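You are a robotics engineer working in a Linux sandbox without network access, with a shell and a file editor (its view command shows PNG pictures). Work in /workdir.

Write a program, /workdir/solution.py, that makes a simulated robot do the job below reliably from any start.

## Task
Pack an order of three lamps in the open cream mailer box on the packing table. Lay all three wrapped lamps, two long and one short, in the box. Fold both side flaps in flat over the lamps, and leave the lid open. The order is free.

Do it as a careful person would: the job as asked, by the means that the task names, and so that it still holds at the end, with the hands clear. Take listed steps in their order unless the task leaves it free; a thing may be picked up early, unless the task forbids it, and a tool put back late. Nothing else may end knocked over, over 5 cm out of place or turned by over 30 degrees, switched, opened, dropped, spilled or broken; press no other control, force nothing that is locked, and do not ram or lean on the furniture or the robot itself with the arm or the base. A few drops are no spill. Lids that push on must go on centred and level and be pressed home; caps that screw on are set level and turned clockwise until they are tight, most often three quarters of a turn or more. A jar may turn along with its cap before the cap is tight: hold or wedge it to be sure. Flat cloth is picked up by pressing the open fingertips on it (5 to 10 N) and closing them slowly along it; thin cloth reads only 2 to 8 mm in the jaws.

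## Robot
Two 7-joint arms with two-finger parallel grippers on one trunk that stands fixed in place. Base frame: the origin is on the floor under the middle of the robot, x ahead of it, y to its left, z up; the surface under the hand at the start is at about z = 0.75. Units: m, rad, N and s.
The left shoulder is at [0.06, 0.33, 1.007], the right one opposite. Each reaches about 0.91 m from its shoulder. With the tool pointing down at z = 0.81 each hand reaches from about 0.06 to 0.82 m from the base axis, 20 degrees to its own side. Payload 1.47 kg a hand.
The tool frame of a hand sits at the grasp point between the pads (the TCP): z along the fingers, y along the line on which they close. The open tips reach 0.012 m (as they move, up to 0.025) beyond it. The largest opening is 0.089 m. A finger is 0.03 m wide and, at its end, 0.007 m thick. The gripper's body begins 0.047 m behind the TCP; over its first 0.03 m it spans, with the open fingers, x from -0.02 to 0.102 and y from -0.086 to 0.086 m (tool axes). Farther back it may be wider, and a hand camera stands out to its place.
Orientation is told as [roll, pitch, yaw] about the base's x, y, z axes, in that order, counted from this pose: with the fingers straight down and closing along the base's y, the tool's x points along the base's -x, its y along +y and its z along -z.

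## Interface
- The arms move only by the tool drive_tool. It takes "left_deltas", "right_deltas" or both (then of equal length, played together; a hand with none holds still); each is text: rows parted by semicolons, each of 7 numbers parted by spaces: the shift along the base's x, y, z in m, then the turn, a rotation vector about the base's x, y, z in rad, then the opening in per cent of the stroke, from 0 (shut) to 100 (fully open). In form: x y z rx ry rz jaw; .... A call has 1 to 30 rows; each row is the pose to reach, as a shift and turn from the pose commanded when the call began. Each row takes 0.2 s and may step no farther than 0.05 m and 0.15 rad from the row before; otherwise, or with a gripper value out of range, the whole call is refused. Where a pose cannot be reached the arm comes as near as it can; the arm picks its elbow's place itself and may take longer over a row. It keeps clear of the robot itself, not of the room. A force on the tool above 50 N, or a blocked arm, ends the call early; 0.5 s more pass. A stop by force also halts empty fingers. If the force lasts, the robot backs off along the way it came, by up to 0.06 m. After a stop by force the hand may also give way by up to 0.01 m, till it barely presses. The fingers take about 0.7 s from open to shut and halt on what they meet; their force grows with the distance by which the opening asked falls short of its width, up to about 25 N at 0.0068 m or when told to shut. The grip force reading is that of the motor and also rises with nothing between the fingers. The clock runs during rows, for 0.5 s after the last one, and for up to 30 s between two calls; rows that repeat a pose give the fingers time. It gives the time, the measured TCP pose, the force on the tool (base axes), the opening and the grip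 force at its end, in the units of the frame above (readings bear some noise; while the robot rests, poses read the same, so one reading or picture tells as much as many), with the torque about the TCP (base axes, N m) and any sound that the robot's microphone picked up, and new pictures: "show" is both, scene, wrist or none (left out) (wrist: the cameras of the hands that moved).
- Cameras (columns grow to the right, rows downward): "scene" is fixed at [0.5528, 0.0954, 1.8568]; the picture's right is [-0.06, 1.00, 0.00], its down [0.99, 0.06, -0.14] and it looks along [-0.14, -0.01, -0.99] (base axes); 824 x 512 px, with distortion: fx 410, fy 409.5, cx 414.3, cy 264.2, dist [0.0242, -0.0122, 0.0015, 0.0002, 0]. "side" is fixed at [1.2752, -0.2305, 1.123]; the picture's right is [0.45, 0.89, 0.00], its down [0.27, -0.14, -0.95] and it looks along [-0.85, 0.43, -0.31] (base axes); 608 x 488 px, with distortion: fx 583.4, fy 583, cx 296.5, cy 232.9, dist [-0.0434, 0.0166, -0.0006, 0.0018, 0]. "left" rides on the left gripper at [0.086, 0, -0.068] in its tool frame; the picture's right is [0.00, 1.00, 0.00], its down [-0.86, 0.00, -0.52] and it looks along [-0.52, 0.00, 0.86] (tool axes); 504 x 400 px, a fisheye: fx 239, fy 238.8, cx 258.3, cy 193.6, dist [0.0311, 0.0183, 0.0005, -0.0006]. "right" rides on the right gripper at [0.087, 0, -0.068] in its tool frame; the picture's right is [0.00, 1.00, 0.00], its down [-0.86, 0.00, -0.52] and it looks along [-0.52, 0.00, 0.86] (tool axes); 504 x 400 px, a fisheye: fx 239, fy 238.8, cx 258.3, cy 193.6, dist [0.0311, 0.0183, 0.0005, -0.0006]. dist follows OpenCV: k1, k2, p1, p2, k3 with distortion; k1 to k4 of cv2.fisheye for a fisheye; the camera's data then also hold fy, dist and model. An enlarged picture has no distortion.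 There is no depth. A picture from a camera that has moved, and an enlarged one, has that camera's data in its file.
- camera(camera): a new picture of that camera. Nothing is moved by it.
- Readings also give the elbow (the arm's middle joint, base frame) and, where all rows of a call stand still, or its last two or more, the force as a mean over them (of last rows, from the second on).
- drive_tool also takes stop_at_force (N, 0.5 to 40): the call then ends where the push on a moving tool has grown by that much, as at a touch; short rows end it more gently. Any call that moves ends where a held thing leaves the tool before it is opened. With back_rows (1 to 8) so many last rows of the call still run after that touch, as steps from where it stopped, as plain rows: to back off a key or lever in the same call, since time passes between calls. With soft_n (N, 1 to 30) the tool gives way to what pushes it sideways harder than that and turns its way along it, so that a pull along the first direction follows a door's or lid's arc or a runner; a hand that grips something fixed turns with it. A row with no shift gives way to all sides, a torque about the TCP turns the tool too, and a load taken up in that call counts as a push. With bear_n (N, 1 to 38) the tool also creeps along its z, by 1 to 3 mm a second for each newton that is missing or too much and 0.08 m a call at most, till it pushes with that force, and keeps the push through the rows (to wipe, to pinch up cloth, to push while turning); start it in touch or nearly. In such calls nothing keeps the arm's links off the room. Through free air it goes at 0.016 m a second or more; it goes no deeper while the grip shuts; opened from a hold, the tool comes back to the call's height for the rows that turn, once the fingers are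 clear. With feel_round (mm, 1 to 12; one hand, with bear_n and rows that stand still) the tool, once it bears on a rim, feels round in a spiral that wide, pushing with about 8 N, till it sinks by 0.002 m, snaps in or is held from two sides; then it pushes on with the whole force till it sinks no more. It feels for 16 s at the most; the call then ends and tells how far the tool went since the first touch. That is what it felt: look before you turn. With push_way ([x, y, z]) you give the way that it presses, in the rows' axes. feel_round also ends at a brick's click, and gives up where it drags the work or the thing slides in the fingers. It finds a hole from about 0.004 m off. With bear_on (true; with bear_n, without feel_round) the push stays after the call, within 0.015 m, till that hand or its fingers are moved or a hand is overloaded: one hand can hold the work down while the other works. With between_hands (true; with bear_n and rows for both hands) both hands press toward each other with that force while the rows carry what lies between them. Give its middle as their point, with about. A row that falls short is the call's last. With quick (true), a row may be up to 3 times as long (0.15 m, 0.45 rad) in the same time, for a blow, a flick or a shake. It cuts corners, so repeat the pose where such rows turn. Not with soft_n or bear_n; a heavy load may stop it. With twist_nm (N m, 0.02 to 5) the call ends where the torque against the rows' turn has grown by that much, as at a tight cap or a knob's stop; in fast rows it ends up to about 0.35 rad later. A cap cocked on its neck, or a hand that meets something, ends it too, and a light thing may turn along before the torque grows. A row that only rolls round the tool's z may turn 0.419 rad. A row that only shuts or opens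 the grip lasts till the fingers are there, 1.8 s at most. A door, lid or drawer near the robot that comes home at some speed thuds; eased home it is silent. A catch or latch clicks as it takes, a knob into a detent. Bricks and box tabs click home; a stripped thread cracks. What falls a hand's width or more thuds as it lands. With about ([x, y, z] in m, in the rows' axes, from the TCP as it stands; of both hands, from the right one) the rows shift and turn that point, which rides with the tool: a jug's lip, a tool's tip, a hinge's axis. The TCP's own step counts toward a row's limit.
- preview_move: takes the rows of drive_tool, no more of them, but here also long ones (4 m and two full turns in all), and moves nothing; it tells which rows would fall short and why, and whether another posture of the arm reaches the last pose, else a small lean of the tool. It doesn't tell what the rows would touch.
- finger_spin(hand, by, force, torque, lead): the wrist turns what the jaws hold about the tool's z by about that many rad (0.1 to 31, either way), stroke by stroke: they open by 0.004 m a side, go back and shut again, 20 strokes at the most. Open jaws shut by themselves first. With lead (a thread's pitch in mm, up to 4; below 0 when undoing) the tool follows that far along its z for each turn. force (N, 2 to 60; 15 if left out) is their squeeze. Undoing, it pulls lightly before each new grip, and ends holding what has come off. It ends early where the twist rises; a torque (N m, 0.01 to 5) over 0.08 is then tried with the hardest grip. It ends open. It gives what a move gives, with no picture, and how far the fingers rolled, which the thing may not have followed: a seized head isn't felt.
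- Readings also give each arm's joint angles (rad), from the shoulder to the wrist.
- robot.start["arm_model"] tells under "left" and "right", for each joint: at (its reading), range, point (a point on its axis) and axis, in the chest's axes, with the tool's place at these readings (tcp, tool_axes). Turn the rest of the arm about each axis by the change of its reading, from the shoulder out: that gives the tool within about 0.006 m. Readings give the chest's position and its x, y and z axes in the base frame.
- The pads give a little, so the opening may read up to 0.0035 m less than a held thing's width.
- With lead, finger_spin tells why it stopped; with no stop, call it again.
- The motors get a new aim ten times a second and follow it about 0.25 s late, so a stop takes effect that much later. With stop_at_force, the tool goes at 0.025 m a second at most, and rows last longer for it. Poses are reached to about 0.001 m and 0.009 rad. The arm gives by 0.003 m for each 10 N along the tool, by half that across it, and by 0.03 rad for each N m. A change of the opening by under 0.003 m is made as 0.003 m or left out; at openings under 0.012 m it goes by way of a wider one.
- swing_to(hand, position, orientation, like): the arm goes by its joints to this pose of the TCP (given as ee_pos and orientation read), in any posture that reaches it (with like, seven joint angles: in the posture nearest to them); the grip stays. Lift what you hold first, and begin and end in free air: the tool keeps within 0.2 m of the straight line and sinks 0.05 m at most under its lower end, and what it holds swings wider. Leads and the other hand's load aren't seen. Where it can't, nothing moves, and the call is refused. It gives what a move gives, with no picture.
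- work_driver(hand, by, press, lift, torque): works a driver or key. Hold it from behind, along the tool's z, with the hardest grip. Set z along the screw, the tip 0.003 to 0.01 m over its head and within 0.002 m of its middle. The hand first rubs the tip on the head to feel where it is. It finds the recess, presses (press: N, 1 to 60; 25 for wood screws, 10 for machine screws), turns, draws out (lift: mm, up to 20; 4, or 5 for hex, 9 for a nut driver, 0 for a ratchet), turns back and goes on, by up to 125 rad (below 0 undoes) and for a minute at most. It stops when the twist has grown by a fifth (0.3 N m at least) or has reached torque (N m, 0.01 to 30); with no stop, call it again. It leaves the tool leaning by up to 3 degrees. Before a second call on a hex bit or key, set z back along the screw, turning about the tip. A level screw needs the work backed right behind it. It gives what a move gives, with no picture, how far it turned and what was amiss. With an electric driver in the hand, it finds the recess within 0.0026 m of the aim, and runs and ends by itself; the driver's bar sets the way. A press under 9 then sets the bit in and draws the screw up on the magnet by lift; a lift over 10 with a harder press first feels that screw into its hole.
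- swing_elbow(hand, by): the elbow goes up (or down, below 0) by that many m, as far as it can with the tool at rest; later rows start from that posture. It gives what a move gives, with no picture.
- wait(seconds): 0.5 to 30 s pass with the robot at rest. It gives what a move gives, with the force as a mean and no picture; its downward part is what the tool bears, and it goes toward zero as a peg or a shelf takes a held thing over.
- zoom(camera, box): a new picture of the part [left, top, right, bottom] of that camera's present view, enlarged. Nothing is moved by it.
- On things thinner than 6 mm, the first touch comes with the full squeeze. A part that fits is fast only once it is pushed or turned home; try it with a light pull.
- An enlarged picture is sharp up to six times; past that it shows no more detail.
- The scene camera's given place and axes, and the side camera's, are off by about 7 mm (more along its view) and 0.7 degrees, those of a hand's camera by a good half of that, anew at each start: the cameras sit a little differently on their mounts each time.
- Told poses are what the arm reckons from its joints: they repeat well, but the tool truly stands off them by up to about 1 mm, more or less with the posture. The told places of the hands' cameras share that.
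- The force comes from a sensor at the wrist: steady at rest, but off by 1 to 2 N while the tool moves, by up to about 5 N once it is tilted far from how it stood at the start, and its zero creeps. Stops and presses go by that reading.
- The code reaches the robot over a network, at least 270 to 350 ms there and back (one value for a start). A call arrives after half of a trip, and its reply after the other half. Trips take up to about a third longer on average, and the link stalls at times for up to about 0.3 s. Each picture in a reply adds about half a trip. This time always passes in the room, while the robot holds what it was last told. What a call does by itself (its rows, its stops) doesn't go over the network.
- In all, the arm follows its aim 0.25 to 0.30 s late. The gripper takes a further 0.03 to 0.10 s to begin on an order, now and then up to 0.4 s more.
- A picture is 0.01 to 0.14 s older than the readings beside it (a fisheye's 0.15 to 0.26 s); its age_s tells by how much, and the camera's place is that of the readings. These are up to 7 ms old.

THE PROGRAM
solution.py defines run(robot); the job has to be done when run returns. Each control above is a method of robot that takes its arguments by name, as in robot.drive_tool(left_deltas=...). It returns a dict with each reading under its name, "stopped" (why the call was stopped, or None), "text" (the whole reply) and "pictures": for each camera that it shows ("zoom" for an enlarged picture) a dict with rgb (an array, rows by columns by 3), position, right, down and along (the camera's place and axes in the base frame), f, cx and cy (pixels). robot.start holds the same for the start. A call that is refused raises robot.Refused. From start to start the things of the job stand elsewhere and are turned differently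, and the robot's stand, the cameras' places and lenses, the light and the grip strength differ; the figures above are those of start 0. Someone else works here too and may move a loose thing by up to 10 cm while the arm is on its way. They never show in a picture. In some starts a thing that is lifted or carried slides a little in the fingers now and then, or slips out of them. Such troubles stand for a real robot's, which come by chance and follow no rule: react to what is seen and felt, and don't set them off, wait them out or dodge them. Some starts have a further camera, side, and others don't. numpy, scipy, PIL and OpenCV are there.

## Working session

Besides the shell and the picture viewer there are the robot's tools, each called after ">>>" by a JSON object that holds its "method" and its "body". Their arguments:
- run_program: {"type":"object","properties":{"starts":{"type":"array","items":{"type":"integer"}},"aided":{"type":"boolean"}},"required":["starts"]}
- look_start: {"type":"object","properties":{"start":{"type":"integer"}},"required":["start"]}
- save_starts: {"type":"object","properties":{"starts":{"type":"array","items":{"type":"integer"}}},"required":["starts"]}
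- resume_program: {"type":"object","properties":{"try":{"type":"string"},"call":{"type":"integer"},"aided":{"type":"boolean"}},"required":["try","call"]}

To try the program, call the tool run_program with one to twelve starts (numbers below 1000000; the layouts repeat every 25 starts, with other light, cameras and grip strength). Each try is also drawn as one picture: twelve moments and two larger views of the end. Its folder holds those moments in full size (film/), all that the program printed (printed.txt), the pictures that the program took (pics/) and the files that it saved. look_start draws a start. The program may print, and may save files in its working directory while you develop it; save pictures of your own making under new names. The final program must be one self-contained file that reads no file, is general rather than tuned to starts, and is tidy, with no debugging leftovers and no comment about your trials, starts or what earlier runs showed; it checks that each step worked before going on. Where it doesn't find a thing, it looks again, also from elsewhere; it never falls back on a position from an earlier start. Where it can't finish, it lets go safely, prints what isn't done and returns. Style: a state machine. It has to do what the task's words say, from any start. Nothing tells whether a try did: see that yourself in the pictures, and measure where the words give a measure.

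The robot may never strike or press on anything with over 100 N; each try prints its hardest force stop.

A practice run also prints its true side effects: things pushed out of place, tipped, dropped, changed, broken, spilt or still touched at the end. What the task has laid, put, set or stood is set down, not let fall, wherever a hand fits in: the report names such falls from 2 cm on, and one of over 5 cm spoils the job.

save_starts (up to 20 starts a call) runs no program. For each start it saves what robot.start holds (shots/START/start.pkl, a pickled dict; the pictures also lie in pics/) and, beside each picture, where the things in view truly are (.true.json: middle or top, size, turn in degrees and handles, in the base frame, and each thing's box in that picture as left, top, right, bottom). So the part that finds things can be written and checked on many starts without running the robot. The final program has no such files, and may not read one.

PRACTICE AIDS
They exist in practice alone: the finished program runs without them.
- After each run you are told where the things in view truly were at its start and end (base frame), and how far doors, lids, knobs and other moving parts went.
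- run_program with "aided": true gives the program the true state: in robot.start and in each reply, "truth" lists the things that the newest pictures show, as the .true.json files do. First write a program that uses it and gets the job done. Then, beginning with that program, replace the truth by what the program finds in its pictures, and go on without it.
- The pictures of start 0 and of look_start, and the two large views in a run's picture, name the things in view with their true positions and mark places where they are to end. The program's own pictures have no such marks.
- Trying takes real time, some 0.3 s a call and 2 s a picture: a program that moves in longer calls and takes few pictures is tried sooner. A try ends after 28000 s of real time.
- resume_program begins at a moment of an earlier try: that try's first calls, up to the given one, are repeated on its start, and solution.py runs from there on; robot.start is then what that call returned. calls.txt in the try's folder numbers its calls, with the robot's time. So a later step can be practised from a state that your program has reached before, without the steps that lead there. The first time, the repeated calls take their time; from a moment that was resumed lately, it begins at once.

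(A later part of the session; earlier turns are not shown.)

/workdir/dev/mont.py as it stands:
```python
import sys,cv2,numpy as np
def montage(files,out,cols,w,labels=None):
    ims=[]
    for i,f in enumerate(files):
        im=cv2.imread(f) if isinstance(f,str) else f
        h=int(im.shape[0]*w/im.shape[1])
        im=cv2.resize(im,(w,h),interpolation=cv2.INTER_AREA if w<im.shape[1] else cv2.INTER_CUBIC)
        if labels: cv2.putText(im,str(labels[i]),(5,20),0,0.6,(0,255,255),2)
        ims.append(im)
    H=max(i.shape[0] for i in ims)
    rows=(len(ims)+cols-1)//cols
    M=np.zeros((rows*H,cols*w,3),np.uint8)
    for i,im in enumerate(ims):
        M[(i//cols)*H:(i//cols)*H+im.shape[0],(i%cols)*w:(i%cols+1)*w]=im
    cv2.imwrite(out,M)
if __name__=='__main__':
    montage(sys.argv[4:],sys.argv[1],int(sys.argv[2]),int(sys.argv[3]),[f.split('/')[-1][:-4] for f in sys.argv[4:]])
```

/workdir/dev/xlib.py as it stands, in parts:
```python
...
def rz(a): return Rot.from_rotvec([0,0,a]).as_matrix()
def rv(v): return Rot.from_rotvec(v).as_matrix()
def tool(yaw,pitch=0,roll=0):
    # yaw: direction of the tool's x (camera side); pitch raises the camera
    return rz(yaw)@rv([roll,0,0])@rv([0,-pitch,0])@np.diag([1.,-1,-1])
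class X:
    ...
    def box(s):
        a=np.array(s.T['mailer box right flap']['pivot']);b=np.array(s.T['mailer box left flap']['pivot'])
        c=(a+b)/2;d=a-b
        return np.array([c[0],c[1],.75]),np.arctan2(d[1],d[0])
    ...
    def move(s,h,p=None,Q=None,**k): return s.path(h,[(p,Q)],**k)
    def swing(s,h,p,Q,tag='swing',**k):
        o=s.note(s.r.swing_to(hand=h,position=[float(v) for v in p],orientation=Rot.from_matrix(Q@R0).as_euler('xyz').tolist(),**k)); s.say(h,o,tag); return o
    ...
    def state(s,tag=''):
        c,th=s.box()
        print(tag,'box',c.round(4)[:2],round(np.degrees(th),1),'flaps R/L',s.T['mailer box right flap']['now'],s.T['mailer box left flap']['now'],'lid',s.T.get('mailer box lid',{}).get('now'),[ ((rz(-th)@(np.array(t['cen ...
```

>>> {"method": "run_program", "body": {"starts": [2], "aided": true}}

```text
start 2: the program ran to its end; ended at 63 s after 45 calls; force stops 0; side effects: none; picture: runs/004_start2/film.png
truly, at the start (base frame, m): long wrapped lamp middle [0.325, 0.059, 0.771], turned 108.0 degrees; mailer box top [0.654, 0.213, 0.753], turned -150.0 degrees; long wrapped lamp middle [0.397, -0.202, 0.771], turned 151.0 degrees; short wrapped lamp middle [0.357, 0.183, 0.771], turned -131.0 degrees; mailer box right flap middle [0.558, 0.154, 0.843], turned to 110.0 degrees (shut 0.0, open 180.0); mailer box left flap middle [0.753, 0.268, 0.843], turned to 110.0 degrees (shut 0.0, open 180.0); mailer box middle [0.654, 0.213, 0.78], turned -150.0 degrees; white weighing tray middle [0.595, 0.558, 0.762], turned -90.0 degrees; mailer box lid middle [0.745, 0.057, 0.81], turned to 180.9 degrees (shut 0.0, open 180.0)
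truly, at the end (base frame, m): long wrapped lamp middle [0.325, 0.059, 0.771], turned 108.0 degrees; mailer box top [0.652, 0.218, 0.753], turned -150.0 degrees; long wrapped lamp middle [0.397, -0.202, 0.771], turned 151.0 degrees; short wrapped lamp middle [0.629, 0.255, 0.774], turned -61.0 degrees; mailer box right flap middle [0.599, 0.184, 0.808], turned to -0.0 degrees (shut 0.0, open 180.0); mailer box left flap middle [0.75, 0.272, 0.843], turned to 110.1 degrees (shut 0.0, open 180.0); mailer box middle [0.652, 0.218, 0.78], turned -150.0 degrees; mailer box lid middle [0.742, 0.062, 0.809], turned to 181.3 degrees (shut 0.0, open 180.0); mailer box tuck flap middle [0.79, -0.019, 0.822], turned to 68.0 degrees (shut 90.0, open 0.0); white weighing tray middle [0.595, 0.558, 0.762], turned -90.0 degrees
truly, parts that move: mailer box right flap turns from 0 (shut) to 180 (open) degrees: 110 at the start, -0 to 110 on the way, -0 at the end; mailer box left flap turns from 0 (shut) to 180 (open) degrees: 110 at the start, 110 to 110.1 on the way, 110.1 at the end; mailer box lid turns from 0 (shut) to 180 (open) degrees: 180.9 at the start, 180.9 to 181.3 on the way, 181.3 at the end; mailer box tuck flap turns from 90 (shut) to 0 (open) degrees: 68 at the start, 68 to 68 on the way, 68 at the end
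258, 0), ([0.43, 0.234, 0.021], 301, 0), ([0.001, -0.044, 0.024], 89, 0)]
(0.07, 0.13) l t37.6 [0.5945, 0.1774, 0.8802] F [0.0, 0.2, 0.1] w 0.0 22.3 q [-1.84, -0.98, 1.73, 1.74, 1.0, 1.34, 1.77] 
 box [0.6505 0.2175] -149.7 flaps R/L 50.7 110.0 lid 181.1 [([0.361, -0.027, 0.021], 258, 0), ([0.43, 0.234, 0.021], 301, 0), ([0.001, -0.044, 0.024], 89, 0)]
(0.055, 0.115) l t39.5 [0.6056, 0.1846, 0.8645] F [-0.2, 0.1, 0.0] w 0.0 22.3 q [-1.89, -1.01, 1.76, 1.72, 1.03, 1.33, 1.75] 
 box [0.6505 0.2175] -149.7 flaps R/L 32.1 110.0 lid 181.1 [([0.361, -0.027, 0.021], 258, 0), ([0.43, 0.234, 0.021], 301, 0), ([0.001, -0.044, 0.024], 89, 0)]
(0.045, 0.1) l t41.5 [0.616, 0.1894, 0.8506] F [0.0, -0.2, 0.1] w 0.0 23.2 q [-1.94, -1.03, 1.8, 1.69, 1.05, 1.31, 1.74] 
 box [0.6505 0.2175] -149.7 flaps R/L 15.7 110.0 lid 181.2 [([0.361, -0.027, 0.021], 258, 0), ([0.43, 0.234, 0.021], 301, 0), ([0.001, -0.044, 0.024], 89, 0)]
(0.045, 0.09) l t43.3 [0.6147, 0.1898, 0.8393] F [0.1, 0.0, 0.2] w 0.0 22.6 q [-1.94, -1.05, 1.81, 1.7, 1.06, 1.29, 1.74] 
 box [0.6505 0.2175] -149.7 flaps R/L 5.5 110.0 lid 181.2 [([0.361, -0.027, 0.021], 258, 0), ([0.43, 0.234, 0.021], 301, 0), ([0.001, -0.044, 0.024], 89, 0)]
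(0.045, 0.085) l t44.9 [0.6152, 0.19, 0.8355] F [0.0, -0.1, 0.0] w 0.0 22.6 q [-1.94, -1.05, 1.82, 1.7, 1.07, 1.29, 1.73] 
 box [0.6505 0.2175] -149.7 flaps R/L 1.7 110.0 lid 181.2 [([0.361, -0.027, 0.021], 258, 0), ([0.43, 0.234, 0.021], 301, 0), ([0.001, -0.044, 0.024], 89, 0)]
(0.045, 0.08) l t46.4 [0.6155, 0.1893, 0.8335] F [-2.6, -0.3, 6.4] w 0.0 21.8 q [-1.94, -1.06, 1.82, 1.7, 1.07, 1.28, 1.73] 
 box [0.651  0.2175] -149.6 flaps R/L -0.0 110.1 lid 181.2 [([0.361, -0.028, 0.021], 258, 0), ([0.431, 0.233, 0.021], 301, 0), ([-0.0, -0.043, 0.024], 89, 0)]
(0.045, 0.075) l t48.1 [0.616, 0.1896, 0.8332] F [-6.6, -0.9, 19.3] w 0.0 21.7 q [-1.94, -1.06, 1.82, 1.7, 1.08, 1.28, 1.73] 
 box [0.6515 0.2175] -149.7 flaps R/L -0.0 110.1 lid 181.3 [([0.362, -0.028, 0.021], 258, 0), ([0.431, 0.234, 0.021], 301, 0), ([0.001, -0.044, 0.024], 89, 0)]
 l t50.7 [0.6145, 0.1894, 0.9388] F [-0.2, -0.1, -0.2] w 0.0 22.7 q [-1.93, -0.94, 1.69, 1.59, 0.94, 1.46, 1.79] 
released box [0.6515 0.2175] -149.7 flaps R/L -0.0 110.1 lid 181.3 [([0.362, -0.028, 0.021], 258, 0), ([0.431, 0.234, 0.021], 301, 0), ([0.001, -0.044, 0.024], 89, 0)]
later box [0.6515 0.2175] -149.7 flaps R/L -0.0 110.1 lid 181.3 [([0.362, -0.028, 0.021], 258, 0), ([0.431, 0.234, 0.021], 301, 0), ([0.001, -0.044, 0.024], 89, 0)]
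```

```bash
cd /workdir; head -75 runs/004_start2/printed.txt | cut -c1-420; ls runs/004_start2/pics | grep png | tr '\n' ' '; cat runs/004_start2/pics/*zoom*.json | head -c 400
```

```text
<class 'list'> ['Refused', 'start']
 box [0.654  0.2125] -149.6 flaps R/L 110.0 110.0 lid 180.9 [([0.361, -0.034, 0.021], 258, 0), ([0.432, 0.227, 0.021], 301, 0), ([0.271, -0.125, 0.021], 19, 0)]
{'stopped': None, 'text': 'left hand would fall short: row 1 (row 1: joint 1 at its end (1 is at the shoulder); short by 0.233 m and 0.0 rad; no clear posture reaches the last pose from here)', 'left hand would fall short': 'row 1 (row 1: joint 1 at its end (1 is at the shoulder); short by 0.233 m and 0.0 rad; no clear posture reaches the last pose from here)', 'truth': [{'name': 'long wrapped lamp', 'centre': [0.325
{'stopped': None, 'text': 'every row is in reach', 'every row is in reach': '', 'truth': [{'name': 'long wrapped lamp', 'centre': [0.325, 0.059, 0.771], 'size': [0.04, 0.171, 0.042], 'yaw': 108.0, 'tilt': 0, 'foot_top_z': [0.75, 0.792]}, {'name': 'mailer box', 'top': [0.654, 0.213, 0.753], 'size': [0.19, 0.172], 'yaw': -150.0}, {'name': 'long wrapped lamp', 'centre': [0.397, -0.202, 0.771], 'size': [0.051, 0.158, 0.0
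{'stopped': None, 'text': "left hand would fall short: row 1, 2 (row 1: the arm would meet the robot's body; short by 0.0 m and 0.279 rad; another posture of the arm reaches the last pose)", 'left hand would fall short': "row 1, 2 (row 1: the arm would meet the robot's body; short by 0.0 m and 0.279 rad; another posture of the arm reaches the last pose)", 'truth': [{'name': 'long wrapped lamp', 'centre': [0.325, 0.05
swing l t4.0 [0.3573, 0.183, 0.9206] F [0.2, -0.1, -0.1] w 0.0887 0.1 q [-0.75, -1.19, 0.99, 2.7, 1.13, 1.34, -1.14] 
clock: 4.0
left_ee_pos: [0.3573, 0.183, 0.9206]
left_orientation: [0.0, 0.258, 2.426]
left_contact_force: [0.2, -0.1, -0.1]
left_ft_torque: [0.02, 0.02, 0.0]
left_grip_width: 0.0887
left_finger_force: 0.1
left_joint angles: [-0.747, -1.194, 0.986, 2.7, 1.129, 1.344, -1.136]
left_elbow: [-0.102, 0.12, 1.142]
right_ee_pos: [0.3845, -0.0723, 1.0972]
right_orientation: [0.0, 0.0, 0.0]
right_contact_force: [0.0, 0.0, 0.0]
right_ft_torque: [0.0, -0.01, 0.0]
right_grip_width: 0.0887
right_finger_force: 0.1
right_joint angles: [0.668, -0.211, 0.003, 1.892, 0.0, 1.463, -2.47]
right_elbow: [0.0518, -0.3362, 1.3039]
chest position: [-0.0, 0.0001, 1.0071]
chest axes: [[1.0, 0.0, 0.0], [0.0, 1.0, 0.0], [0.0, 0.0, 1.0]]
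{'stopped': None, 'text': 'taken', 'taken': ''}
 l t6.7 [0.3571, 0.1828, 0.7829] F [0.2, 0.0, -0.3] w 0.08 0.0 q [-0.54, -0.22, 1.18, 2.85, 1.11, 0.25, -1.12] 
 l t8.7 [0.3569, 0.183, 0.784] F [0.2, -0.1, 0.1] w 0.0377 25.6 q [-0.54, -0.23, 1.18, 2.85, 1.11, 0.26, -1.12] 
clock: 8.7
left_ee_pos: [0.3569, 0.183, 0.784]
left_orientation: [0.002, 0.26, 2.424]
left_contact_force: [0.2, -0.1, 0.1]
left_mean force: [0.02, -0.05, 0.45]
left_ft_torque: [0.01, 0.03, -0.02]
left_grip_width: 0.0377
left_finger_force: 25.6
left_joint angles: [-0.536, -0.229, 1.183, 2.85, 1.114, 0.255, -1.122]
left_elbow: [0.0439, 0.264, 1.2969]
right_ee_pos: [0.3845, -0.0723, 1.0972]
right_orientation: [0.0, 0.0, 0.0]
right_contact_force: [-0.2, 0.1, 0.0]
right_mean force: [-0.02, 0.05, -0.1]
right_ft_torque: [0.0, -0.03, 0.0]
right_grip_width: 0.0887
right_finger_force: 0.0
right_joint angles: [0.668, -0.211, 0.003, 1.892, 0.0, 1.463, -2.47]
right_elbow: [0.0518, -0.3362, 1.3039]
left joints allow a turn about the tool's z of: [2.094, 0.0]
chest position: [-0.0001, 0.0001, 1.0071]
chest axes: [[1.0, 0.0, 0.0], [0.0, 1.0, 0.0], [0.0, 0.0, 1.0]]
 l t10.7 [0.3562, 0.1838, 0.9302] F [0.2, -0.2, -0.4] w 0.0377 25.2 q [-0.39, -0.86, 0.75, 2.73, 0.82, 1.02, -0.91] 
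wait l t12.7 [0.3564, 0.1837, 0.9302] F [0.2, -0.1, -0.5] w 0.0377 25.0 q [-0.39, -0.86, 0.75, 2.73, 0.82, 1.02, -0.91] 
 l t15.3 [0.6322, 0.2502, 0.9203] F [0.0, -0.4, -0.9] w 0.0377 25.6 q [-1.86, -0.73, 1.82, 1.86, 0.7, 0.93, 0.26] 
 l t17.4 [0.6304, 0.2524, 0.81] F [-0.1, 0.2, -0.5] w 0.0377 25.5 q [-1.98, -0.86, 2.04, 1.94, 0.88, 0.72, 0.17] 
 l t19.6 [0.6307, 0.2509, 0.7866] F [-0.1, -0.1, 1.0] w 0.0377 26.0 q [-2.0, -0.89, 2.09, 1.94, 0.93, 0.68, 0.15] stopped in row 1 (left hand): the force on the tool changed by as much as was asked; the commanded pose now lies on the row's line, as far along as the tool got
 l t21.0 [0.6307, 0.2507, 0.7867] F [-0.1, -0.4, 0.0] w 0.0551 0.0 q [-2.0, -0.89, 2.09, 1.93, 0.93, 0.68, 0.15] 
 l t23.4 [0.6314, 0.2516, 0.9302] F [0.2, 0.0, -0.1] w 0.0557 0.1 q [-1.84, -0.74, 1.79, 1.86, 0.7, 0.96, 0.26] 
placed box [0.6505 0.2175] -149.7 flaps R/L 110.0 110.0 lid 181.0 [([0.361, -0.027, 0.021], 258, 0), ([0.43, 0.234, 0.021], 301, 0), ([0.001, -0.044, 0.024], 89, 0)]
 l t25.3 [0.6314, 0.2517, 0.9299] F [-0.1, -0.1, -0.2] w 0.0 22.9 q [-1.84, -0.74, 1.79, 1.86, 0.7, 0.96, 0.26] 
 l t29.1 [0.5157, 0.1314, 0.9298] F [0.1, 0.1, 0.0] w 0.0 22.5 q [-1.48, -0.92, 1.5, 1.93, 0.94, 1.4, 1.87] 
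 l t30.1 [0.5172, 0.1319, 0.8858] F [-0.1, 0.5, -0.1] w 0.0 22.4 q [-1.5, -0.96, 1.59, 1.98, 1.0, 1.32, 1.84] 
(0.13, 0.135) l t31.8 [0.5416, 0.1469, 0.8846] F [0.0, 0.0, 0.0] w 0.0 23.0 q [-1.61, -0.96, 1.63, 1.91, 1.0, 1.32, 1.81] 
 box [0.6505 0.2175] -149.7 flaps R/L 102.1 110.0 lid 181.0 [([0.361, -0.027, 0.021], 258, 0), ([0.43, 0.234, 0.021], 301, 0), ([0.001, -0.044, 0.024], 89, 0)]
(0.11, 0.135) l t33.7 [0.5587, 0.156, 0.8846] F [-0.1, -0.1, 0.0] w 0.0 22.7 q [-1.68, -0.96, 1.66, 1.86, 1.0, 1.33, 1.8] 
 box [0.6505 0.2175] -149.7 flaps R/L 86.9 110.0 lid 181.0 [([0.361, -0.027, 0.021], 258, 0), ([0.43, 0.234, 0.021], 301, 0), ([0.001, -0.044, 0.024], 89, 0)]
(0.09, 0.135) l t35.7 [0.576, 0.167, 0.885] F [0.2, 0.0, -0.1] w 0.0 23.0 q [-1.76, -0.97, 1.69, 1.8, 1.0, 1.34, 1.78] 
 box [0.6505 0.2175] -149.7 flaps R/L 68.1 110.0 lid 181.1 [([0.361, -0.027, 0.021], 258, 0), ([0.43, 0.234, 0.021], 301, 0), ([0.001, -0.044, 0.024], 89, 0)]
(0.07, 0.13) l t37.6 [0.5945, 0.1774, 0.8802] F [0.0, 0.2, 0.1] w 0.0 22.3 q [-1.84, -0.98, 1.73, 1.74, 1.0, 1.34, 1.77] 
 box [0.6505 0.2175] -149.7 flaps R/L 50.7 110.0 lid 181.1 [([0.361, -0.027, 0.021], 258, 0), ([0.43, 0.234, 0.021], 301, 0), ([0.001, -0.044, 0.024], 89, 0)]
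(0.055, 0.115) l t39.5 [0.6056, 0.1846, 0.8645] F [-0.2, 0.1, 0.0] w 0.0 22.3 q [-1.89, -1.01, 1.76, 1.72, 1.03, 1.33, 1.75] 
 box [0.6505 0.2175] -149.7 flaps R/L 32.1 110.0 lid 181.1 [([0.361, -0.027, 0.021], 258, 0), ([0.43, 0.234, 0.021], 301, 0), ([0.001, -0.044, 0.024], 89, 0)]
(0.045, 0.1) l t41.5 [0.616, 0.1894, 0.8506] F [0.0, -0.2, 0.1] w 0.0 23.2 q [-1.94, -1.03, 1.8, 1.69, 1.05, 1.31, 1.74] 
 box [0.6505 0.2175] -149.7 flaps R/L 15.7 110.0 lid 181.2 [([0.361, -0.027, 0.021], 258, 0), ([0.43, 0.234, 0.021], 301, 0), ([0.001, -0.044, 0.024], 89, 0)]
(0.045, 0.09) l t43.3 [0.6147, 0.1898, 0.8393] F [0.1, 0.0, 0.2] w 0.0 22.6 q [-1.94, -1.05, 1.81, 1.7, 1.06, 1.29, 1.74] 
 box [0.6505 0.2175] -149.7 flaps R/L 5.5 110.0 lid 181.2 [([0.361, -0.027, 0.021], 258, 0), ([0.43, 0.234, 0.021], 301, 0), ([0.001, -0.044, 0.024], 89, 0)]
000_left.png 000_right.png 000_scene.png 000_side.png 005_left.png 008_left.png 009_left.png 012_left.png 013_zoom.png 015_left.png 017_left.png 018_zoom.png 020_scene.png 022_zoom.png 027_zoom.png 029_zoom.png 032_zoom.png 034_zoom.png 036_zoom.png 039_zoom.png 041_zoom.png 043_zoom.png 045_zoom.png 048_zoom.png 050_zoom.png 053_scene.png {"position": [1.1071, 0.4975, 1.1844], "right": [-0.5522, 0.8337, 0.0], "down": [0.3263, 0.2161, -0.9202], "along": [-0.7672, -0.5082, -0.3914], "f": 1608.6, "cx": 146.9, "cy": 198.9, "age_s": 0.039}{"position": [1.1071, 0.4975, 1.1844], "right": [-0.5522, 0.8337, 0.0], "down": [0.3263, 0.2161, -0.9202], "along": [-0.7672, -0.5082, -0.3914], "f": 1265.4, "cx": 280.8, "cy": 8.1, "age_s": 0.028}{"po
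```

View /workdir/runs/004_start2/film.png

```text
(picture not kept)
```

```bash
cd /workdir && P=runs/004_start2/pics; python3 dev/mont.py dev/m.png 4 500 $P/005_left.png $P/008_left.png $P/012_left.png $P/015_left.png $P/017_left.png $P/013_zoom.png $P/018_zoom.png $P/022_zoom.png $P/027_zoom.png $P/034_zoom.png $P/045_zoom.png $P/050_zoom.png
```

```text
(no output)
```

View /workdir/dev/m.png

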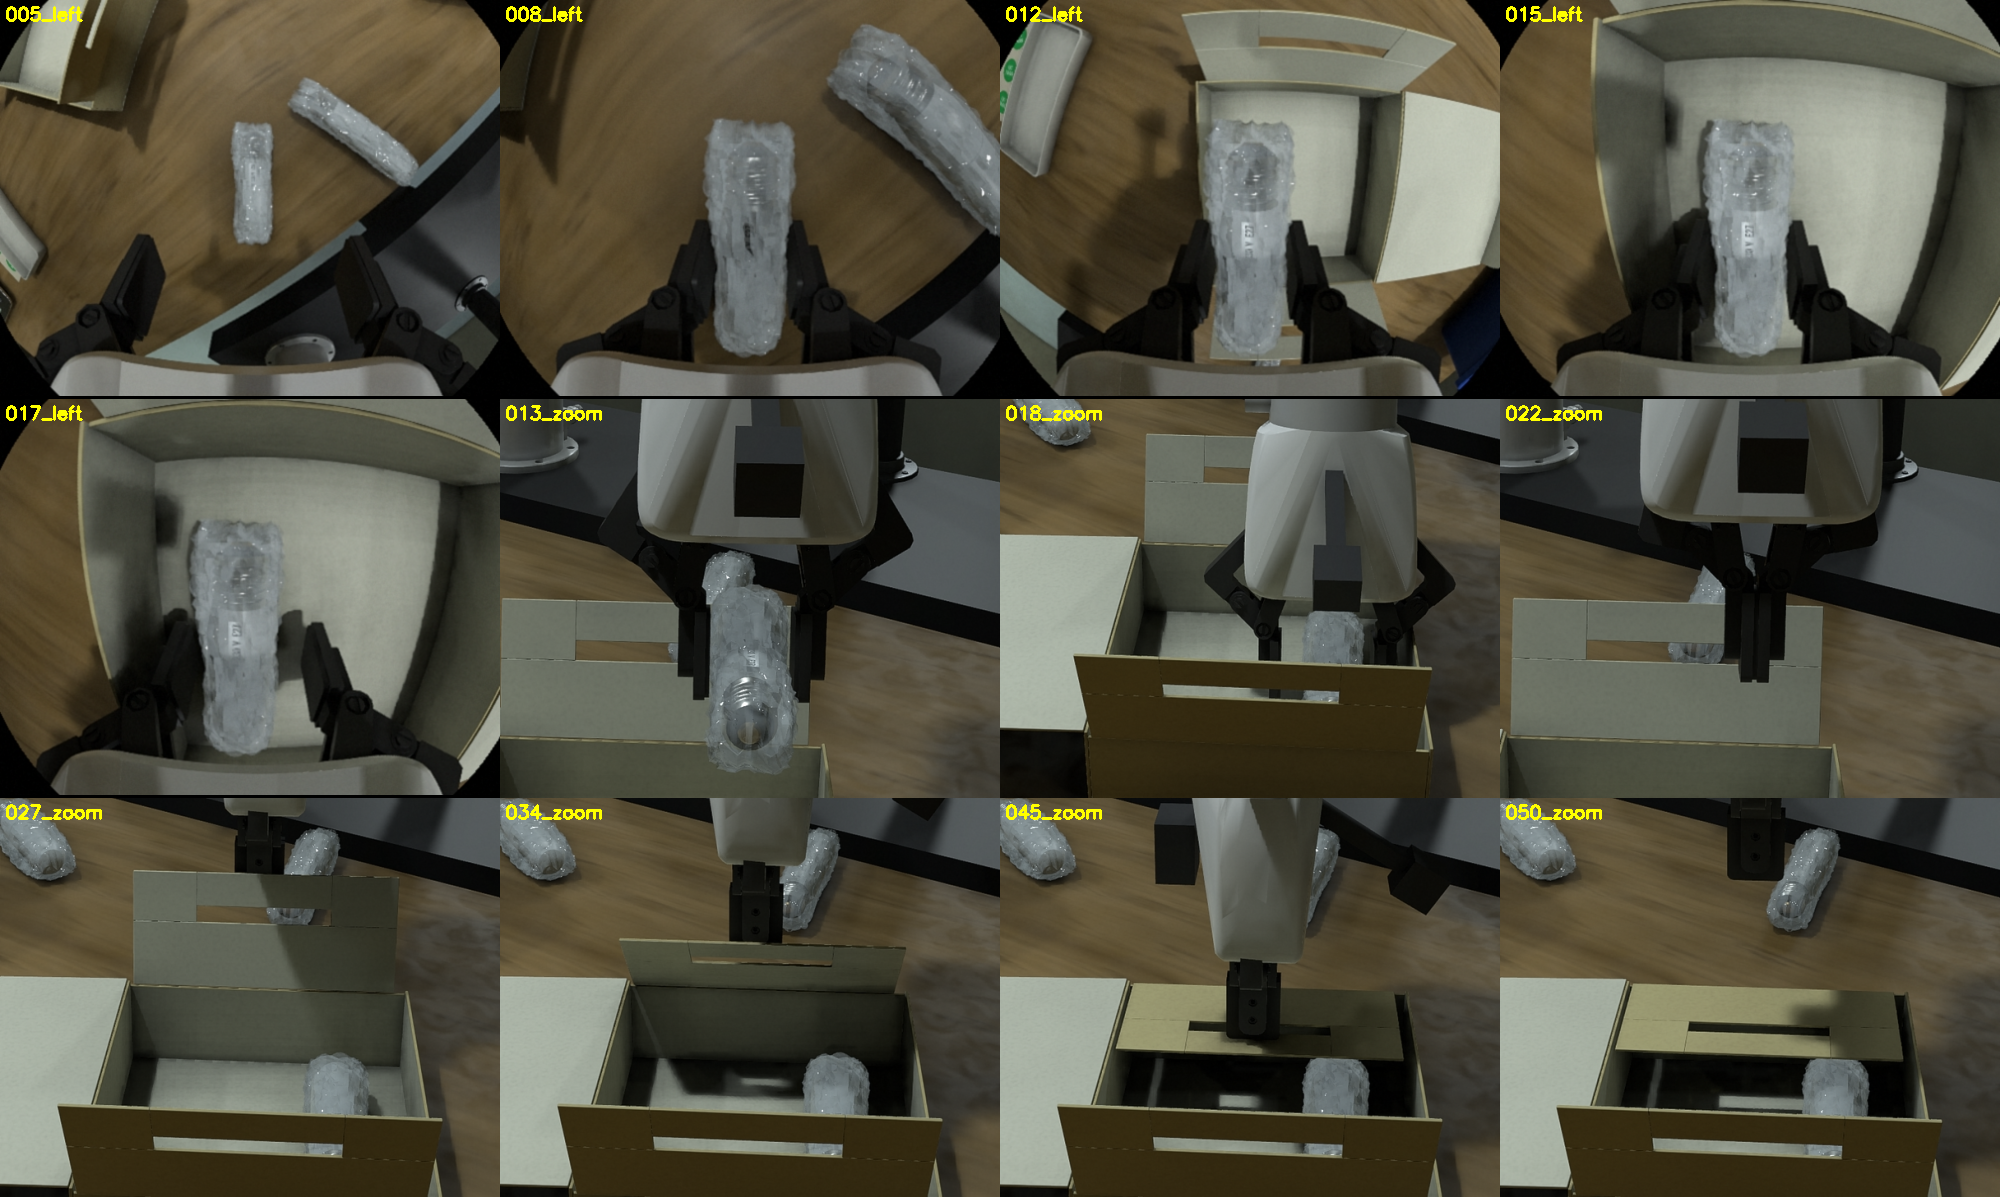

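```bash
cd /workdir && cat >> dev/xlib.py <<'E'
class Kin:
    def __init__(s,start,h):
        m=start['arm_model'][h]; s.c=np.array(start['chest position']); A=np.array(start['chest axes']).T
        s.at=np.array(m['at']); s.lim=np.array(m['range']); s.P=np.array(m['point'])@A.T+s.c; s.A=np.array(m['axis'])@A.T; s.A/=np.linalg.norm(s.A,axis=1)[:,None]
        s.tcp=A@np.array(m['tcp'])+s.c; s.Q=A@np.array(m['tool_axes']).T; s.sg=s.A[0,2]
    def fk(s,q):
        R=np.eye(3);t=np.zeros(3);P=[];A=[]
        for i in range(7):
            P.append(R@s.P[i]+t);A.append(R@s.A[i]); Ri=rv(s.A[i]*(q[i]-s.at[i])); t=t+R@(s.P[i]-Ri@s.P[i]); R=R@Ri
        return R@s.tcp+t,R@s.Q,np.array(P),np.array(A)
    def ik(s,p,Q):
        d=p-s.P[0]; az=np.arctan2(d[1],d[0]); yaw=np.arctan2(Q[1,0],Q[0,0])
        q=np.array([s.sg*az,.4,0,1.8,0,.9,s.sg*((az-yaw+np.pi)%(2*np.pi)-np.pi)])
        for it in range(60):
            p1,Q1,P,A=s.fk(q); e=np.r_[p-p1,.3*Rot.from_matrix(Q@Q1.T).as_rotvec()]
            if np.linalg.norm(e)<1e-4: break
            J=np.r_[np.cross(A,p1-P).T,.3*A.T]; J[:,2]=0
            dq=J.T@np.linalg.solve(J@J.T+1e-4*np.eye(6),e); q=q+dq*min(1,.4/np.abs(dq).max())
        return q,np.linalg.norm(e)
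E
cat > dev/e2.py <<'E'
def run(robot):
    x=X(robot); h='left'; K={k:Kin(robot.start,k) for k in('left','right')}
    def sw(h,p,Q):
        p=np.array(p,float); q,e=K[h].ik(p,Q); print('   ik',q.round(2),round(e,4)); return x.swing(h,p,Q,like=q.tolist())
    c,th=x.box(); B=lambda *p: c+rz(th)@np.array(p)
    x.state()
    sw('right',[.4,-.5,1.08],tool(0))
    sw('left',[.45,.33,1.08],tool(0))
    pit=np.radians(10); ya=th+np.pi
    for key,y in ((.158,.036),(.171,-.04),(.134,-.003)):
        L=x.lamps[key]; a=np.radians(L['yaw'])+np.pi/2; p=np.array(L['centre'])
        az=np.arctan2(p[1]-.33,p[0]-.06)
        if np.cos(a-az)<0: a+=np.pi
        x.move(h,p+[0,0,.17],tool(a,pit),jaw=90)
        x.move(h,p+[0,0,.014])
        o=x.move(h,jaw=0,show='wrist'); w=o['left_grip_width']
        x.move(h,p+[0,0,.17])
        x.move(h,B(0,y,.19),tool(ya,pit))
        x.move(h,B(0,y,.06))
        x.move(h,B(0,y,.03),stop_at_force=3)
        x.move(h,jaw=(w+.008)/.0887*100,show='wrist')
        x.move(h,B(0,y,.19),show='wrist')
        x.state('placed')
        if key==.171:
            x.move(h,B(0,-.003,.12),jaw=0)
            x.move(h,B(0,-.003,.07),jaw=0)
            x.move(h,B(0,-.003,.036),stop_at_force=3,show='wrist'); x.state()
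            for j in (50,60,70,80):
                x.move(h,jaw=j,show='wrist'); x.state(str(j))
            x.move(h,jaw=60)
            x.move(h,B(0,0,.19),show='wrist'); x.state('spread')
    # drag by pressing on a lamp's side wall
    Q=tool(ya)
    x.move(h,B(0,-.09,.19),Q,jaw=25)
    x.move(h,B(0,-.09,.072),stop_at_force=3)
    x.move(h,jaw=0,show='wrist')
    x.move(h,B(0.08,-.17,.072),step=.01,show='both')
    x.move(h,jaw=25)
    x.move(h,B(0.08,-.17,.25),show='both'); x.state('dragged')
E
cat dev/xlib.py dev/e2.py > solution.py
```

```text
(no output)
```

>>> {"method": "run_program", "body": {"starts": [2], "aided": true}}

```text
start 2: the program ran to its end; ended at 99 s after 44 calls; force stops 0; side effects: lamp broken; box was pushed out of place; picture: runs/005_start2/film.png
truly, at the start (base frame, m): long wrapped lamp middle [0.325, 0.059, 0.771], turned 108.0 degrees; mailer box top [0.654, 0.213, 0.753], turned -150.0 degrees; long wrapped lamp middle [0.397, -0.202, 0.771], turned 151.0 degrees; short wrapped lamp middle [0.357, 0.183, 0.771], turned -131.0 degrees; mailer box right flap middle [0.558, 0.154, 0.843], turned to 110.0 degrees (shut 0.0, open 180.0); mailer box left flap middle [0.753, 0.268, 0.843], turned to 110.0 degrees (shut 0.0, open 180.0); mailer box middle [0.654, 0.213, 0.78], turned -150.0 degrees; white weighing tray middle [0.595, 0.558, 0.762], turned -90.0 degrees; mailer box lid middle [0.745, 0.057, 0.81], turned to 180.9 degrees (shut 0.0, open 180.0)
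truly, at the end (base frame, m): long wrapped lamp middle [0.507, 0.3, 0.774], turned 119.0 degrees; mailer box top [0.544, 0.241, 0.753], turned -149.0 degrees; long wrapped lamp middle [0.576, 0.188, 0.774], turned -57.0 degrees; short wrapped lamp middle [0.542, 0.246, 0.774], turned -61.0 degrees; mailer box right flap middle [0.449, 0.182, 0.843], turned to 110.1 degrees (shut 0.0, open 180.0); mailer box left flap middle [0.643, 0.297, 0.843], turned to 110.1 degrees (shut 0.0, open 180.0); mailer box middle [0.544, 0.241, 0.78], turned -149.0 degrees; mailer box lid middle [0.636, 0.087, 0.808], turned to 182.5 degrees (shut 0.0, open 180.0); white weighing tray middle [0.595, 0.558, 0.762], turned -90.0 degrees; mailer box tuck flap middle [0.685, 0.006, 0.818], turned to 68.0 degrees (shut 90.0, open 0.0); green pass sticker middle [0.55, 0.651, 0.751], turned -90.0 degrees; green pass sticker middle [0.6, 0.655, 0.751], turned -80.0 degrees; sticker sheet middle [0.6, 0.655, 0.75], turned -86.0 degrees; blue bin middle [0.699, -0.332, 0.815], turned -96.0 degrees; green pass sticker middle [0.65, 0.658, 0.751], turned -70.0 degrees
truly, parts that move: mailer box right flap turns from 0 (shut) to 180 (open) degrees: 110 at the start, 110 to 110.1 on the way, 110.1 at the end; mailer box left flap turns from 0 (shut) to 180 (open) degrees: 110 at the start, 110 to 110.1 on the way, 110.1 at the end; mailer box lid turns from 0 (shut) to 180 (open) degrees: 180.9 at the start, 180.9 to 182.5 on the way, 182.5 at the end; mailer box tuck flap turns from 90 (shut) to 0 (open) degrees: 68 at the start, 68 to 68 on the way, 68 at the end
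 q [0.39, 0.6, -0.18, 1.81, -0.04, 0.61, 0.8] 
 l t62.0 [0.6538, 0.2121, 0.9398] F [0.0, 0.3, -0.6] w 0.0528 0.1 q [0.4, 0.39, -0.2, 1.66, -0.06, 0.97, 0.78] 
spread box [0.655  0.2105] -149.6 flaps R/L 110.0 110.0 lid 182.0 [([0.002, -0.07, 0.024], 269, 0), ([0.0, 0.063, 0.024], 93, 0), ([0.271, -0.127, 0.021], 19, 0)]
 l t65.0 [0.3571, 0.1833, 0.9414] F [0.1, 0.0, 0.0] w 0.08 0.0 q [0.58, -0.59, -0.14, 2.69, -0.04, 0.87, -0.24] 
 l t66.9 [0.357, 0.1833, 0.785] F [0.2, -0.1, 0.0] w 0.08 0.0 q [0.66, -0.13, -0.22, 2.88, 0.1, 0.23, -0.37] 
 l t70.0 [0.357, 0.183, 0.7859] F [-0.4, 0.6, 2.9] w 0.0371 28.1 q [0.66, -0.13, -0.22, 2.88, 0.1, 0.23, -0.37] 
 l t71.8 [0.3574, 0.1832, 0.9399] F [0.4, -0.3, 0.3] w 0.0368 28.1 q [0.56, -0.59, -0.13, 2.69, -0.03, 0.87, -0.25] 
 l t74.5 [0.6532, 0.2153, 0.9401] F [-0.2, 0.1, -0.2] w 0.0368 28.4 q [0.4, 0.39, -0.2, 1.66, -0.06, 0.98, 0.78] 
 l t76.8 [0.6517, 0.2145, 0.8105] F [0.1, 0.0, -0.4] w 0.0368 27.8 q [0.38, 0.56, -0.18, 1.8, -0.04, 0.67, 0.8] 
 l t78.8 [0.6527, 0.2154, 0.7889] F [0.1, 0.2, 0.4] w 0.0368 27.7 q [0.38, 0.6, -0.18, 1.8, -0.04, 0.63, 0.8] stopped in row 1 (left hand): the force on the tool changed by as much as was asked; the commanded pose now lies on the row's line, as far along as the tool got
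 l t80.1 [0.6523, 0.2146, 0.7887] F [-0.1, -0.2, -0.1] w 0.0452 0.0 q [0.38, 0.6, -0.18, 1.8, -0.04, 0.63, 0.8] 
 l t81.9 [0.652, 0.2158, 0.9391] F [-0.3, 0.3, -1.1] w 0.0452 0.0 q [0.39, 0.38, -0.19, 1.67, -0.06, 0.97, 0.78] 
placed box [0.655  0.2105] -149.6 flaps R/L 110.0 110.0 lid 182.0 [([0.002, -0.07, 0.024], 269, 0), ([0.0, 0.063, 0.024], 93, 0), ([-0.001, -0.005, 0.024], 89, 0)]
 l t84.2 [0.6095, 0.2889, 0.9409] F [0.1, 0.0, 0.0] w 0.0223 0.0 q [0.26, 0.29, -0.2, 1.75, 0.06, 1.1, 0.57] 
 l t90.6 [0.6075, 0.2915, 0.8217] F [-0.3, 0.1, 0.3] w 0.0223 0.0 q [0.23, 0.44, -0.18, 1.9, 0.11, 0.8, 0.53] 
 l t91.9 [0.6077, 0.2911, 0.8219] F [0.4, -0.4, 0.1] w 0.0029 25.0 q [0.23, 0.44, -0.18, 1.9, 0.11, 0.8, 0.53] 
 l t95.3 [0.4988, 0.3186, 0.8218] F [0.6, 0.0, 0.9] w 0.0029 25.2 q [0.24, 0.13, -0.21, 2.35, 0.05, 0.66, 0.53] 
 l t96.9 [0.4987, 0.3186, 0.8218] F [-0.1, 0.0, 0.0] w 0.022 0.1 q [0.24, 0.13, -0.21, 2.35, 0.04, 0.66, 0.53] 
 l t98.6 [0.4992, 0.3187, 0.9998] F [-0.5, 0.2, -0.4] w 0.022 0.0 q [0.23, -0.13, -0.2, 2.08, -0.03, 1.18, 0.58] 
dragged box [0.544 0.241] -149.3 flaps R/L 110.1 110.1 lid 182.5 [([0.002, -0.07, 0.024], 268, 0), ([-0.0, 0.062, 0.024], 92, 0), ([-0.001, -0.005, 0.024], 88, 0)]
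```

```bash
cd /workdir; head -42 runs/005_start2/printed.txt | sed 's/ q \[[^]]*\]//' | cut -c1-200; ls runs/005_start2/ runs/005_start2/pics | grep -v json | tr '\n' ' '; head -c 700 runs/005_start2/calls.txt; grep -il "sound\|crack\|heard" -r runs/005_start2 --include=*.txt
```

```text
 box [0.654  0.2125] -149.6 flaps R/L 110.0 110.0 lid 180.9 [([0.361, -0.034, 0.021], 258, 0), ([0.432, 0.227, 0.021], 301, 0), ([0.271, -0.125, 0.021], 19, 0)]
   ik [-0.46 -0.33  0.    2.05 -0.    1.42 -0.46] 0.0
swing r t3.2 [0.3994, -0.5001, 1.0803] F [0.1, 0.0, 0.0] w 0.0887 0.1 
   ik [-0.   -0.3   0.    2.02  0.    1.42 -0.  ] 0.0
swing l t7.3 [0.4499, 0.3296, 1.08] F [-0.2, 0.1, 0.1] w 0.0887 0.0 
 l t11.2 [0.3977, -0.2022, 0.9411] F [-0.2, -0.6, 0.3] w 0.08 0.0 
 l t12.8 [0.3962, -0.2018, 0.7852] F [0.0, -0.6, 0.1] w 0.08 0.0 
 l t14.9 [0.396, -0.2016, 0.7856] F [-0.3, 0.5, 2.5] w 0.0461 25.6 
 l t16.7 [0.3975, -0.2014, 0.9395] F [0.1, 0.0, -1.0] w 0.0461 25.2 
 l t21.4 [0.6715, 0.1807, 0.9405] F [-0.3, -0.3, -0.4] w 0.0461 25.2 
 l t22.9 [0.6729, 0.1819, 0.811] F [0.4, 0.2, -0.4] w 0.0461 24.7 
 l t25.0 [0.6727, 0.1817, 0.789] F [-0.2, -0.1, 0.2] w 0.0452 23.5 stopped in row 1 (left hand): the force on the tool changed by as much as was asked; the commanded pose now lies on the row's line, a
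 l t26.2 [0.6727, 0.1817, 0.789] F [0.0, 0.0, -0.2] w 0.0539 0.1 
 l t28.1 [0.6709, 0.1816, 0.9384] F [-0.1, 0.1, -0.2] w 0.0536 0.0 
placed box [0.654  0.2125] -149.6 flaps R/L 110.0 110.0 lid 180.9 [([0.361, -0.034, 0.021], 258, 0), ([0.0, 0.036, 0.024], 92, 0), ([0.271, -0.125, 0.021], 19, 0)]
 l t31.7 [0.3259, 0.059, 0.9423] F [-0.1, 0.1, -0.2] w 0.08 0.0 
 l t33.4 [0.3251, 0.0584, 0.7852] F [0.1, -0.4, -0.1] w 0.08 0.1 
 l t35.4 [0.3255, 0.0587, 0.7847] F [-0.1, -0.3, 0.1] w 0.0348 26.7 
 l t37.4 [0.3252, 0.0591, 0.9408] F [0.0, 0.0, -0.6] w 0.0348 26.6 
 l t40.9 [0.6329, 0.2464, 0.9416] F [-0.3, 0.1, -0.6] w 0.0348 26.8 
 l t42.5 [0.6336, 0.2473, 0.8095] F [-0.1, 0.1, -0.6] w 0.0348 26.2 
 l t44.7 [0.6332, 0.247, 0.7849] F [0.2, 0.1, 0.2] w 0.0345 26.1 stopped in row 1 (left hand): the force on the tool changed by as much as was asked; the commanded pose now lies on the row's line, as 
 l t46.0 [0.6332, 0.2471, 0.7848] F [-0.1, 0.0, -0.1] w 0.0432 0.1 
 l t47.8 [0.634, 0.2467, 0.9392] F [-0.2, -0.2, -0.4] w 0.0432 0.0 
placed box [0.654  0.2125] -149.6 flaps R/L 110.0 110.0 lid 181.0 [([0.002, -0.04, 0.024], 268, 0), ([0.0, 0.036, 0.024], 92, 0), ([0.271, -0.125, 0.021], 19, 0)]
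 l t49.4 [0.6526, 0.2154, 0.8704] F [0.0, -0.1, -0.2] w 0.0 21.6 
 l t50.7 [0.6532, 0.215, 0.8207] F [-0.2, 0.1, 0.0] w 0.0 21.5 
 l t52.9 [0.6522, 0.2155, 0.7853] F [-0.2, -0.1, 0.1] w 0.0 21.2 
 box [0.654  0.2125] -149.6 flaps R/L 110.0 110.0 lid 181.0 [([0.002, -0.04, 0.024], 268, 0), ([0.0, 0.036, 0.024], 92, 0), ([0.271, -0.125, 0.021], 19, 0)]
 l t54.6 [0.6521, 0.2155, 0.7856] F [-0.3, 0.0, 0.2] w 0.0444 0.2 
50 box [0.654  0.2125] -149.6 flaps R/L 110.0 110.0 lid 181.0 [([0.001, -0.058, 0.024], 267, 0), ([-0.0, 0.057, 0.024], 96, 0), ([0.271, -0.125, 0.021], 19, 0)]
 l t56.0 [0.6521, 0.2155, 0.7856] F [-0.3, -0.1, 0.1] w 0.0536 0.0 
60 box [0.654  0.2125] -149.6 flaps R/L 110.0 110.0 lid 181.0 [([0.002, -0.062, 0.024], 267, 0), ([-0.001, 0.06, 0.024], 95, 0), ([0.271, -0.125, 0.021], 19, 0)]
 l t57.5 [0.6521, 0.2157, 0.7855] F [-0.3, 0.3, 0.1] w 0.0623 0.1 
70 box [0.6545 0.2115] -149.7 flaps R/L 110.0 110.0 lid 181.7 [([0.002, -0.068, 0.024], 267, 0), ([-0.001, 0.063, 0.024], 93, 0), ([0.271, -0.125, 0.021], 19, 0)]
 l t58.9 [0.6522, 0.2155, 0.7853] F [0.0, 0.0, -0.5] w 0.0713 0.0 
80 box [0.655  0.2105] -149.6 flaps R/L 110.0 110.0 lid 181.9 [([0.002, -0.07, 0.025], 269, 2), ([0.001, 0.064, 0.025], 93, 2), ([0.271, -0.127, 0.021], 19, 0)]
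 l t60.3 [0.6521, 0.2156, 0.7853] F [-0.2, -0.2, 0.2] w 0.0531 0.1 
 l t62.0 [0.6538, 0.2121, 0.9398] F [0.0, 0.3, -0.6] w 0.0528 0.1 
spread box [0.655  0.2105] -149.6 flaps R/L 110.0 110.0 lid 182.0 [([0.002, -0.07, 0.024], 269, 0), ([0.0, 0.063, 0.024], 93, 0), ([0.271, -0.127, 0.021], 19, 0)]
 l t65.0 [0.3571, 0.1833, 0.9414] F [0.1, 0.0, 0.0] w 0.08 0.0 
 l t66.9 [0.357, 0.1833, 0.785] F [0.2, -0.1, 0.0] w 0.08 0.0 
runs/005_start2/: calls.txt film film.png pics printed.txt solution.py  runs/005_start2/pics: 000_left.png 000_right.png 000_scene.png 000_side.png 007_left.png 013_left.png 014_left.png 019_left.png 025_left.png 027_left.png 030_left.png 032_left.png 033_left.png 034_left.png 035_left.png 038_left.png 042_left.png 049_left.png 050_left.png 055_left.png 056_left.png 056_scene.png 058_left.png 058_scene.png 1 3.2 s swing_to
2 7.3 s swing_to
3 11.2 s drive_tool
4 12.8 s drive_tool
5 14.9 s drive_tool
6 16.7 s drive_tool
7 21.4 s drive_tool
8 22.9 s drive_tool
9 25.0 s drive_tool
10 26.2 s drive_tool
11 28.1 s drive_tool
12 31.7 s drive_tool
13 33.4 s drive_tool
14 35.4 s drive_tool
15 37.4 s drive_tool
16 40.9 s drive_tool
17 42.5 s drive_tool
18 44.7 s drive_tool
19 46.0 s drive_tool
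20 47.8 s drive_tool
21 49.4 s drive_tool
22 50.7 s drive_tool
23 52.9 s drive_tool
24 54.6 s drive_tool
25 56.0 s drive_tool
26 57.5 s drive_tool
27 58.9 s drive_tool
28 60.3 s drive_tool
29 62.0 s drive_tool
30 65.0 s drive_tool
31 66.9 s drive_tool
32 70.0 s drive_tool
33 71.8 s drive_tool
34 74.5 s drive_tool
3
```

```bash
cd /workdir && P=runs/005_start2/pics; python3 dev/mont.py dev/m.png 5 400 $(ls $P/*_left.png | tail -n +2 | head -15)
```

```text
(no output)
```

View /workdir/dev/m.png

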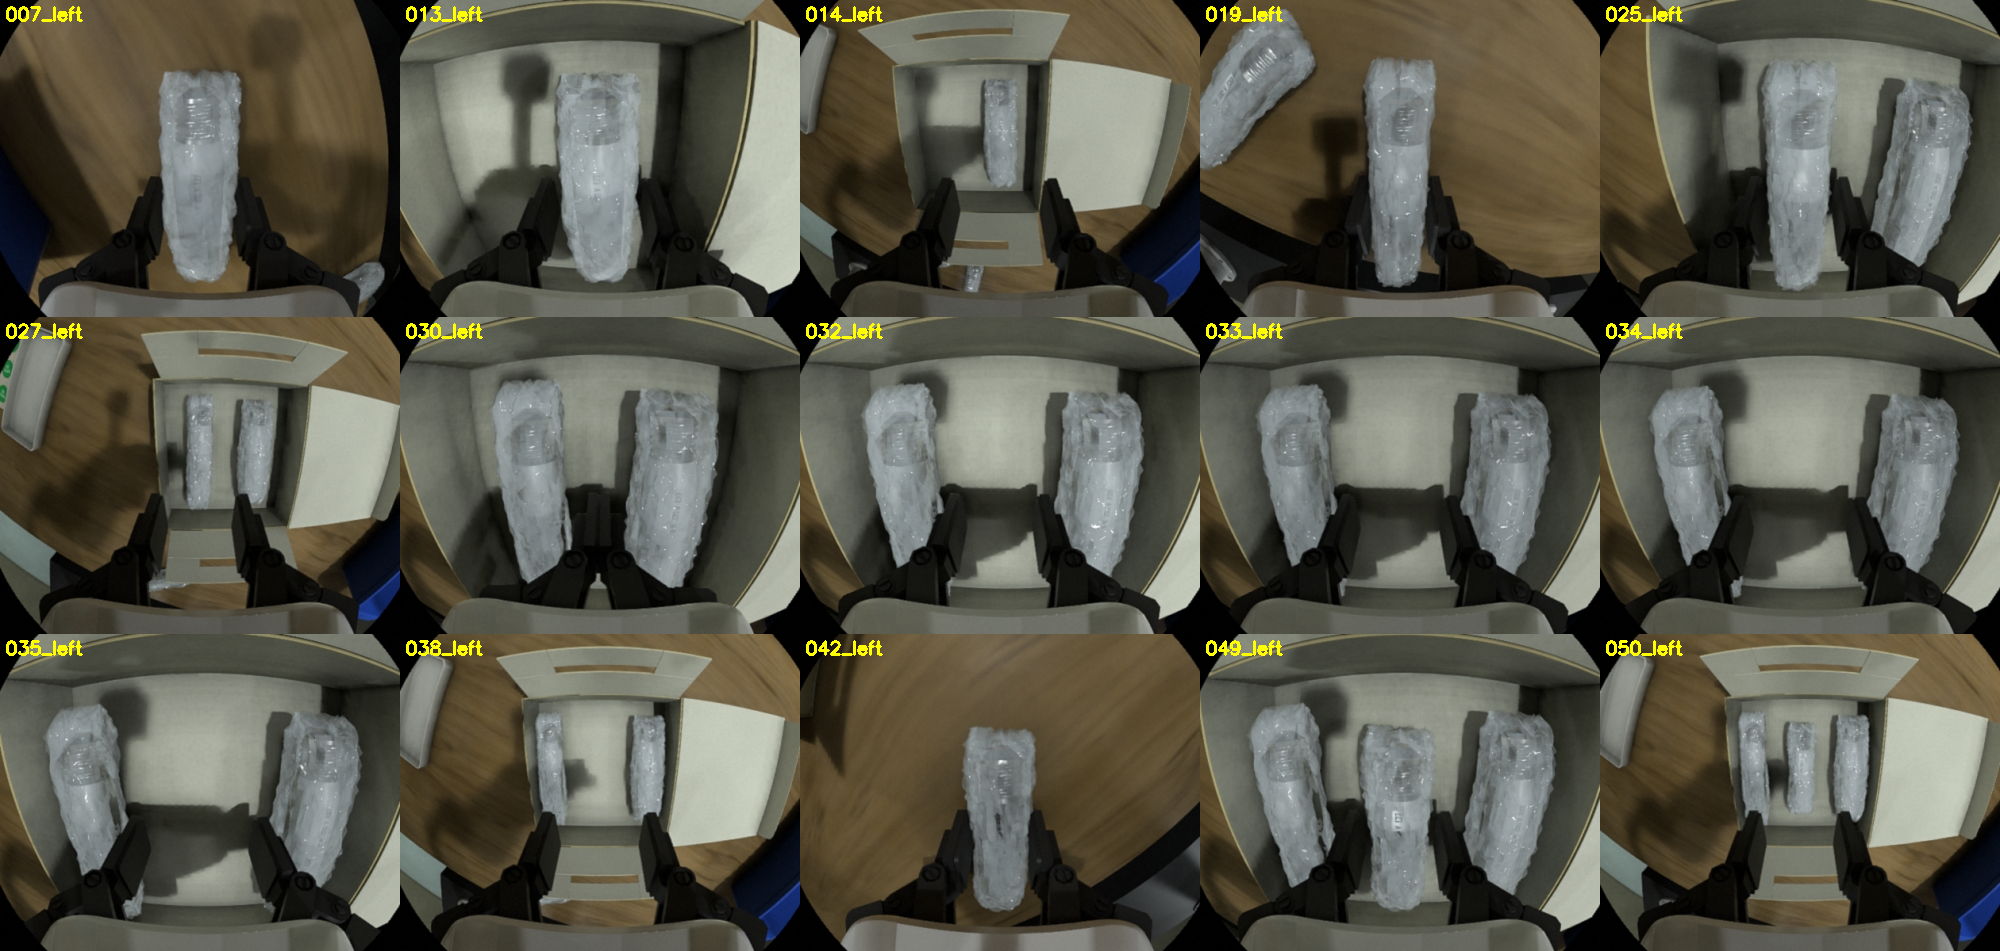

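```bash
cd /workdir && cat > solution.py <<'E'
def run(robot):
    print(robot.start['text'][:300].replace('\n',' | '), [k for k in robot.start if 'left' not in k and 'right' not in k])
E
```

```text
(no output)
```

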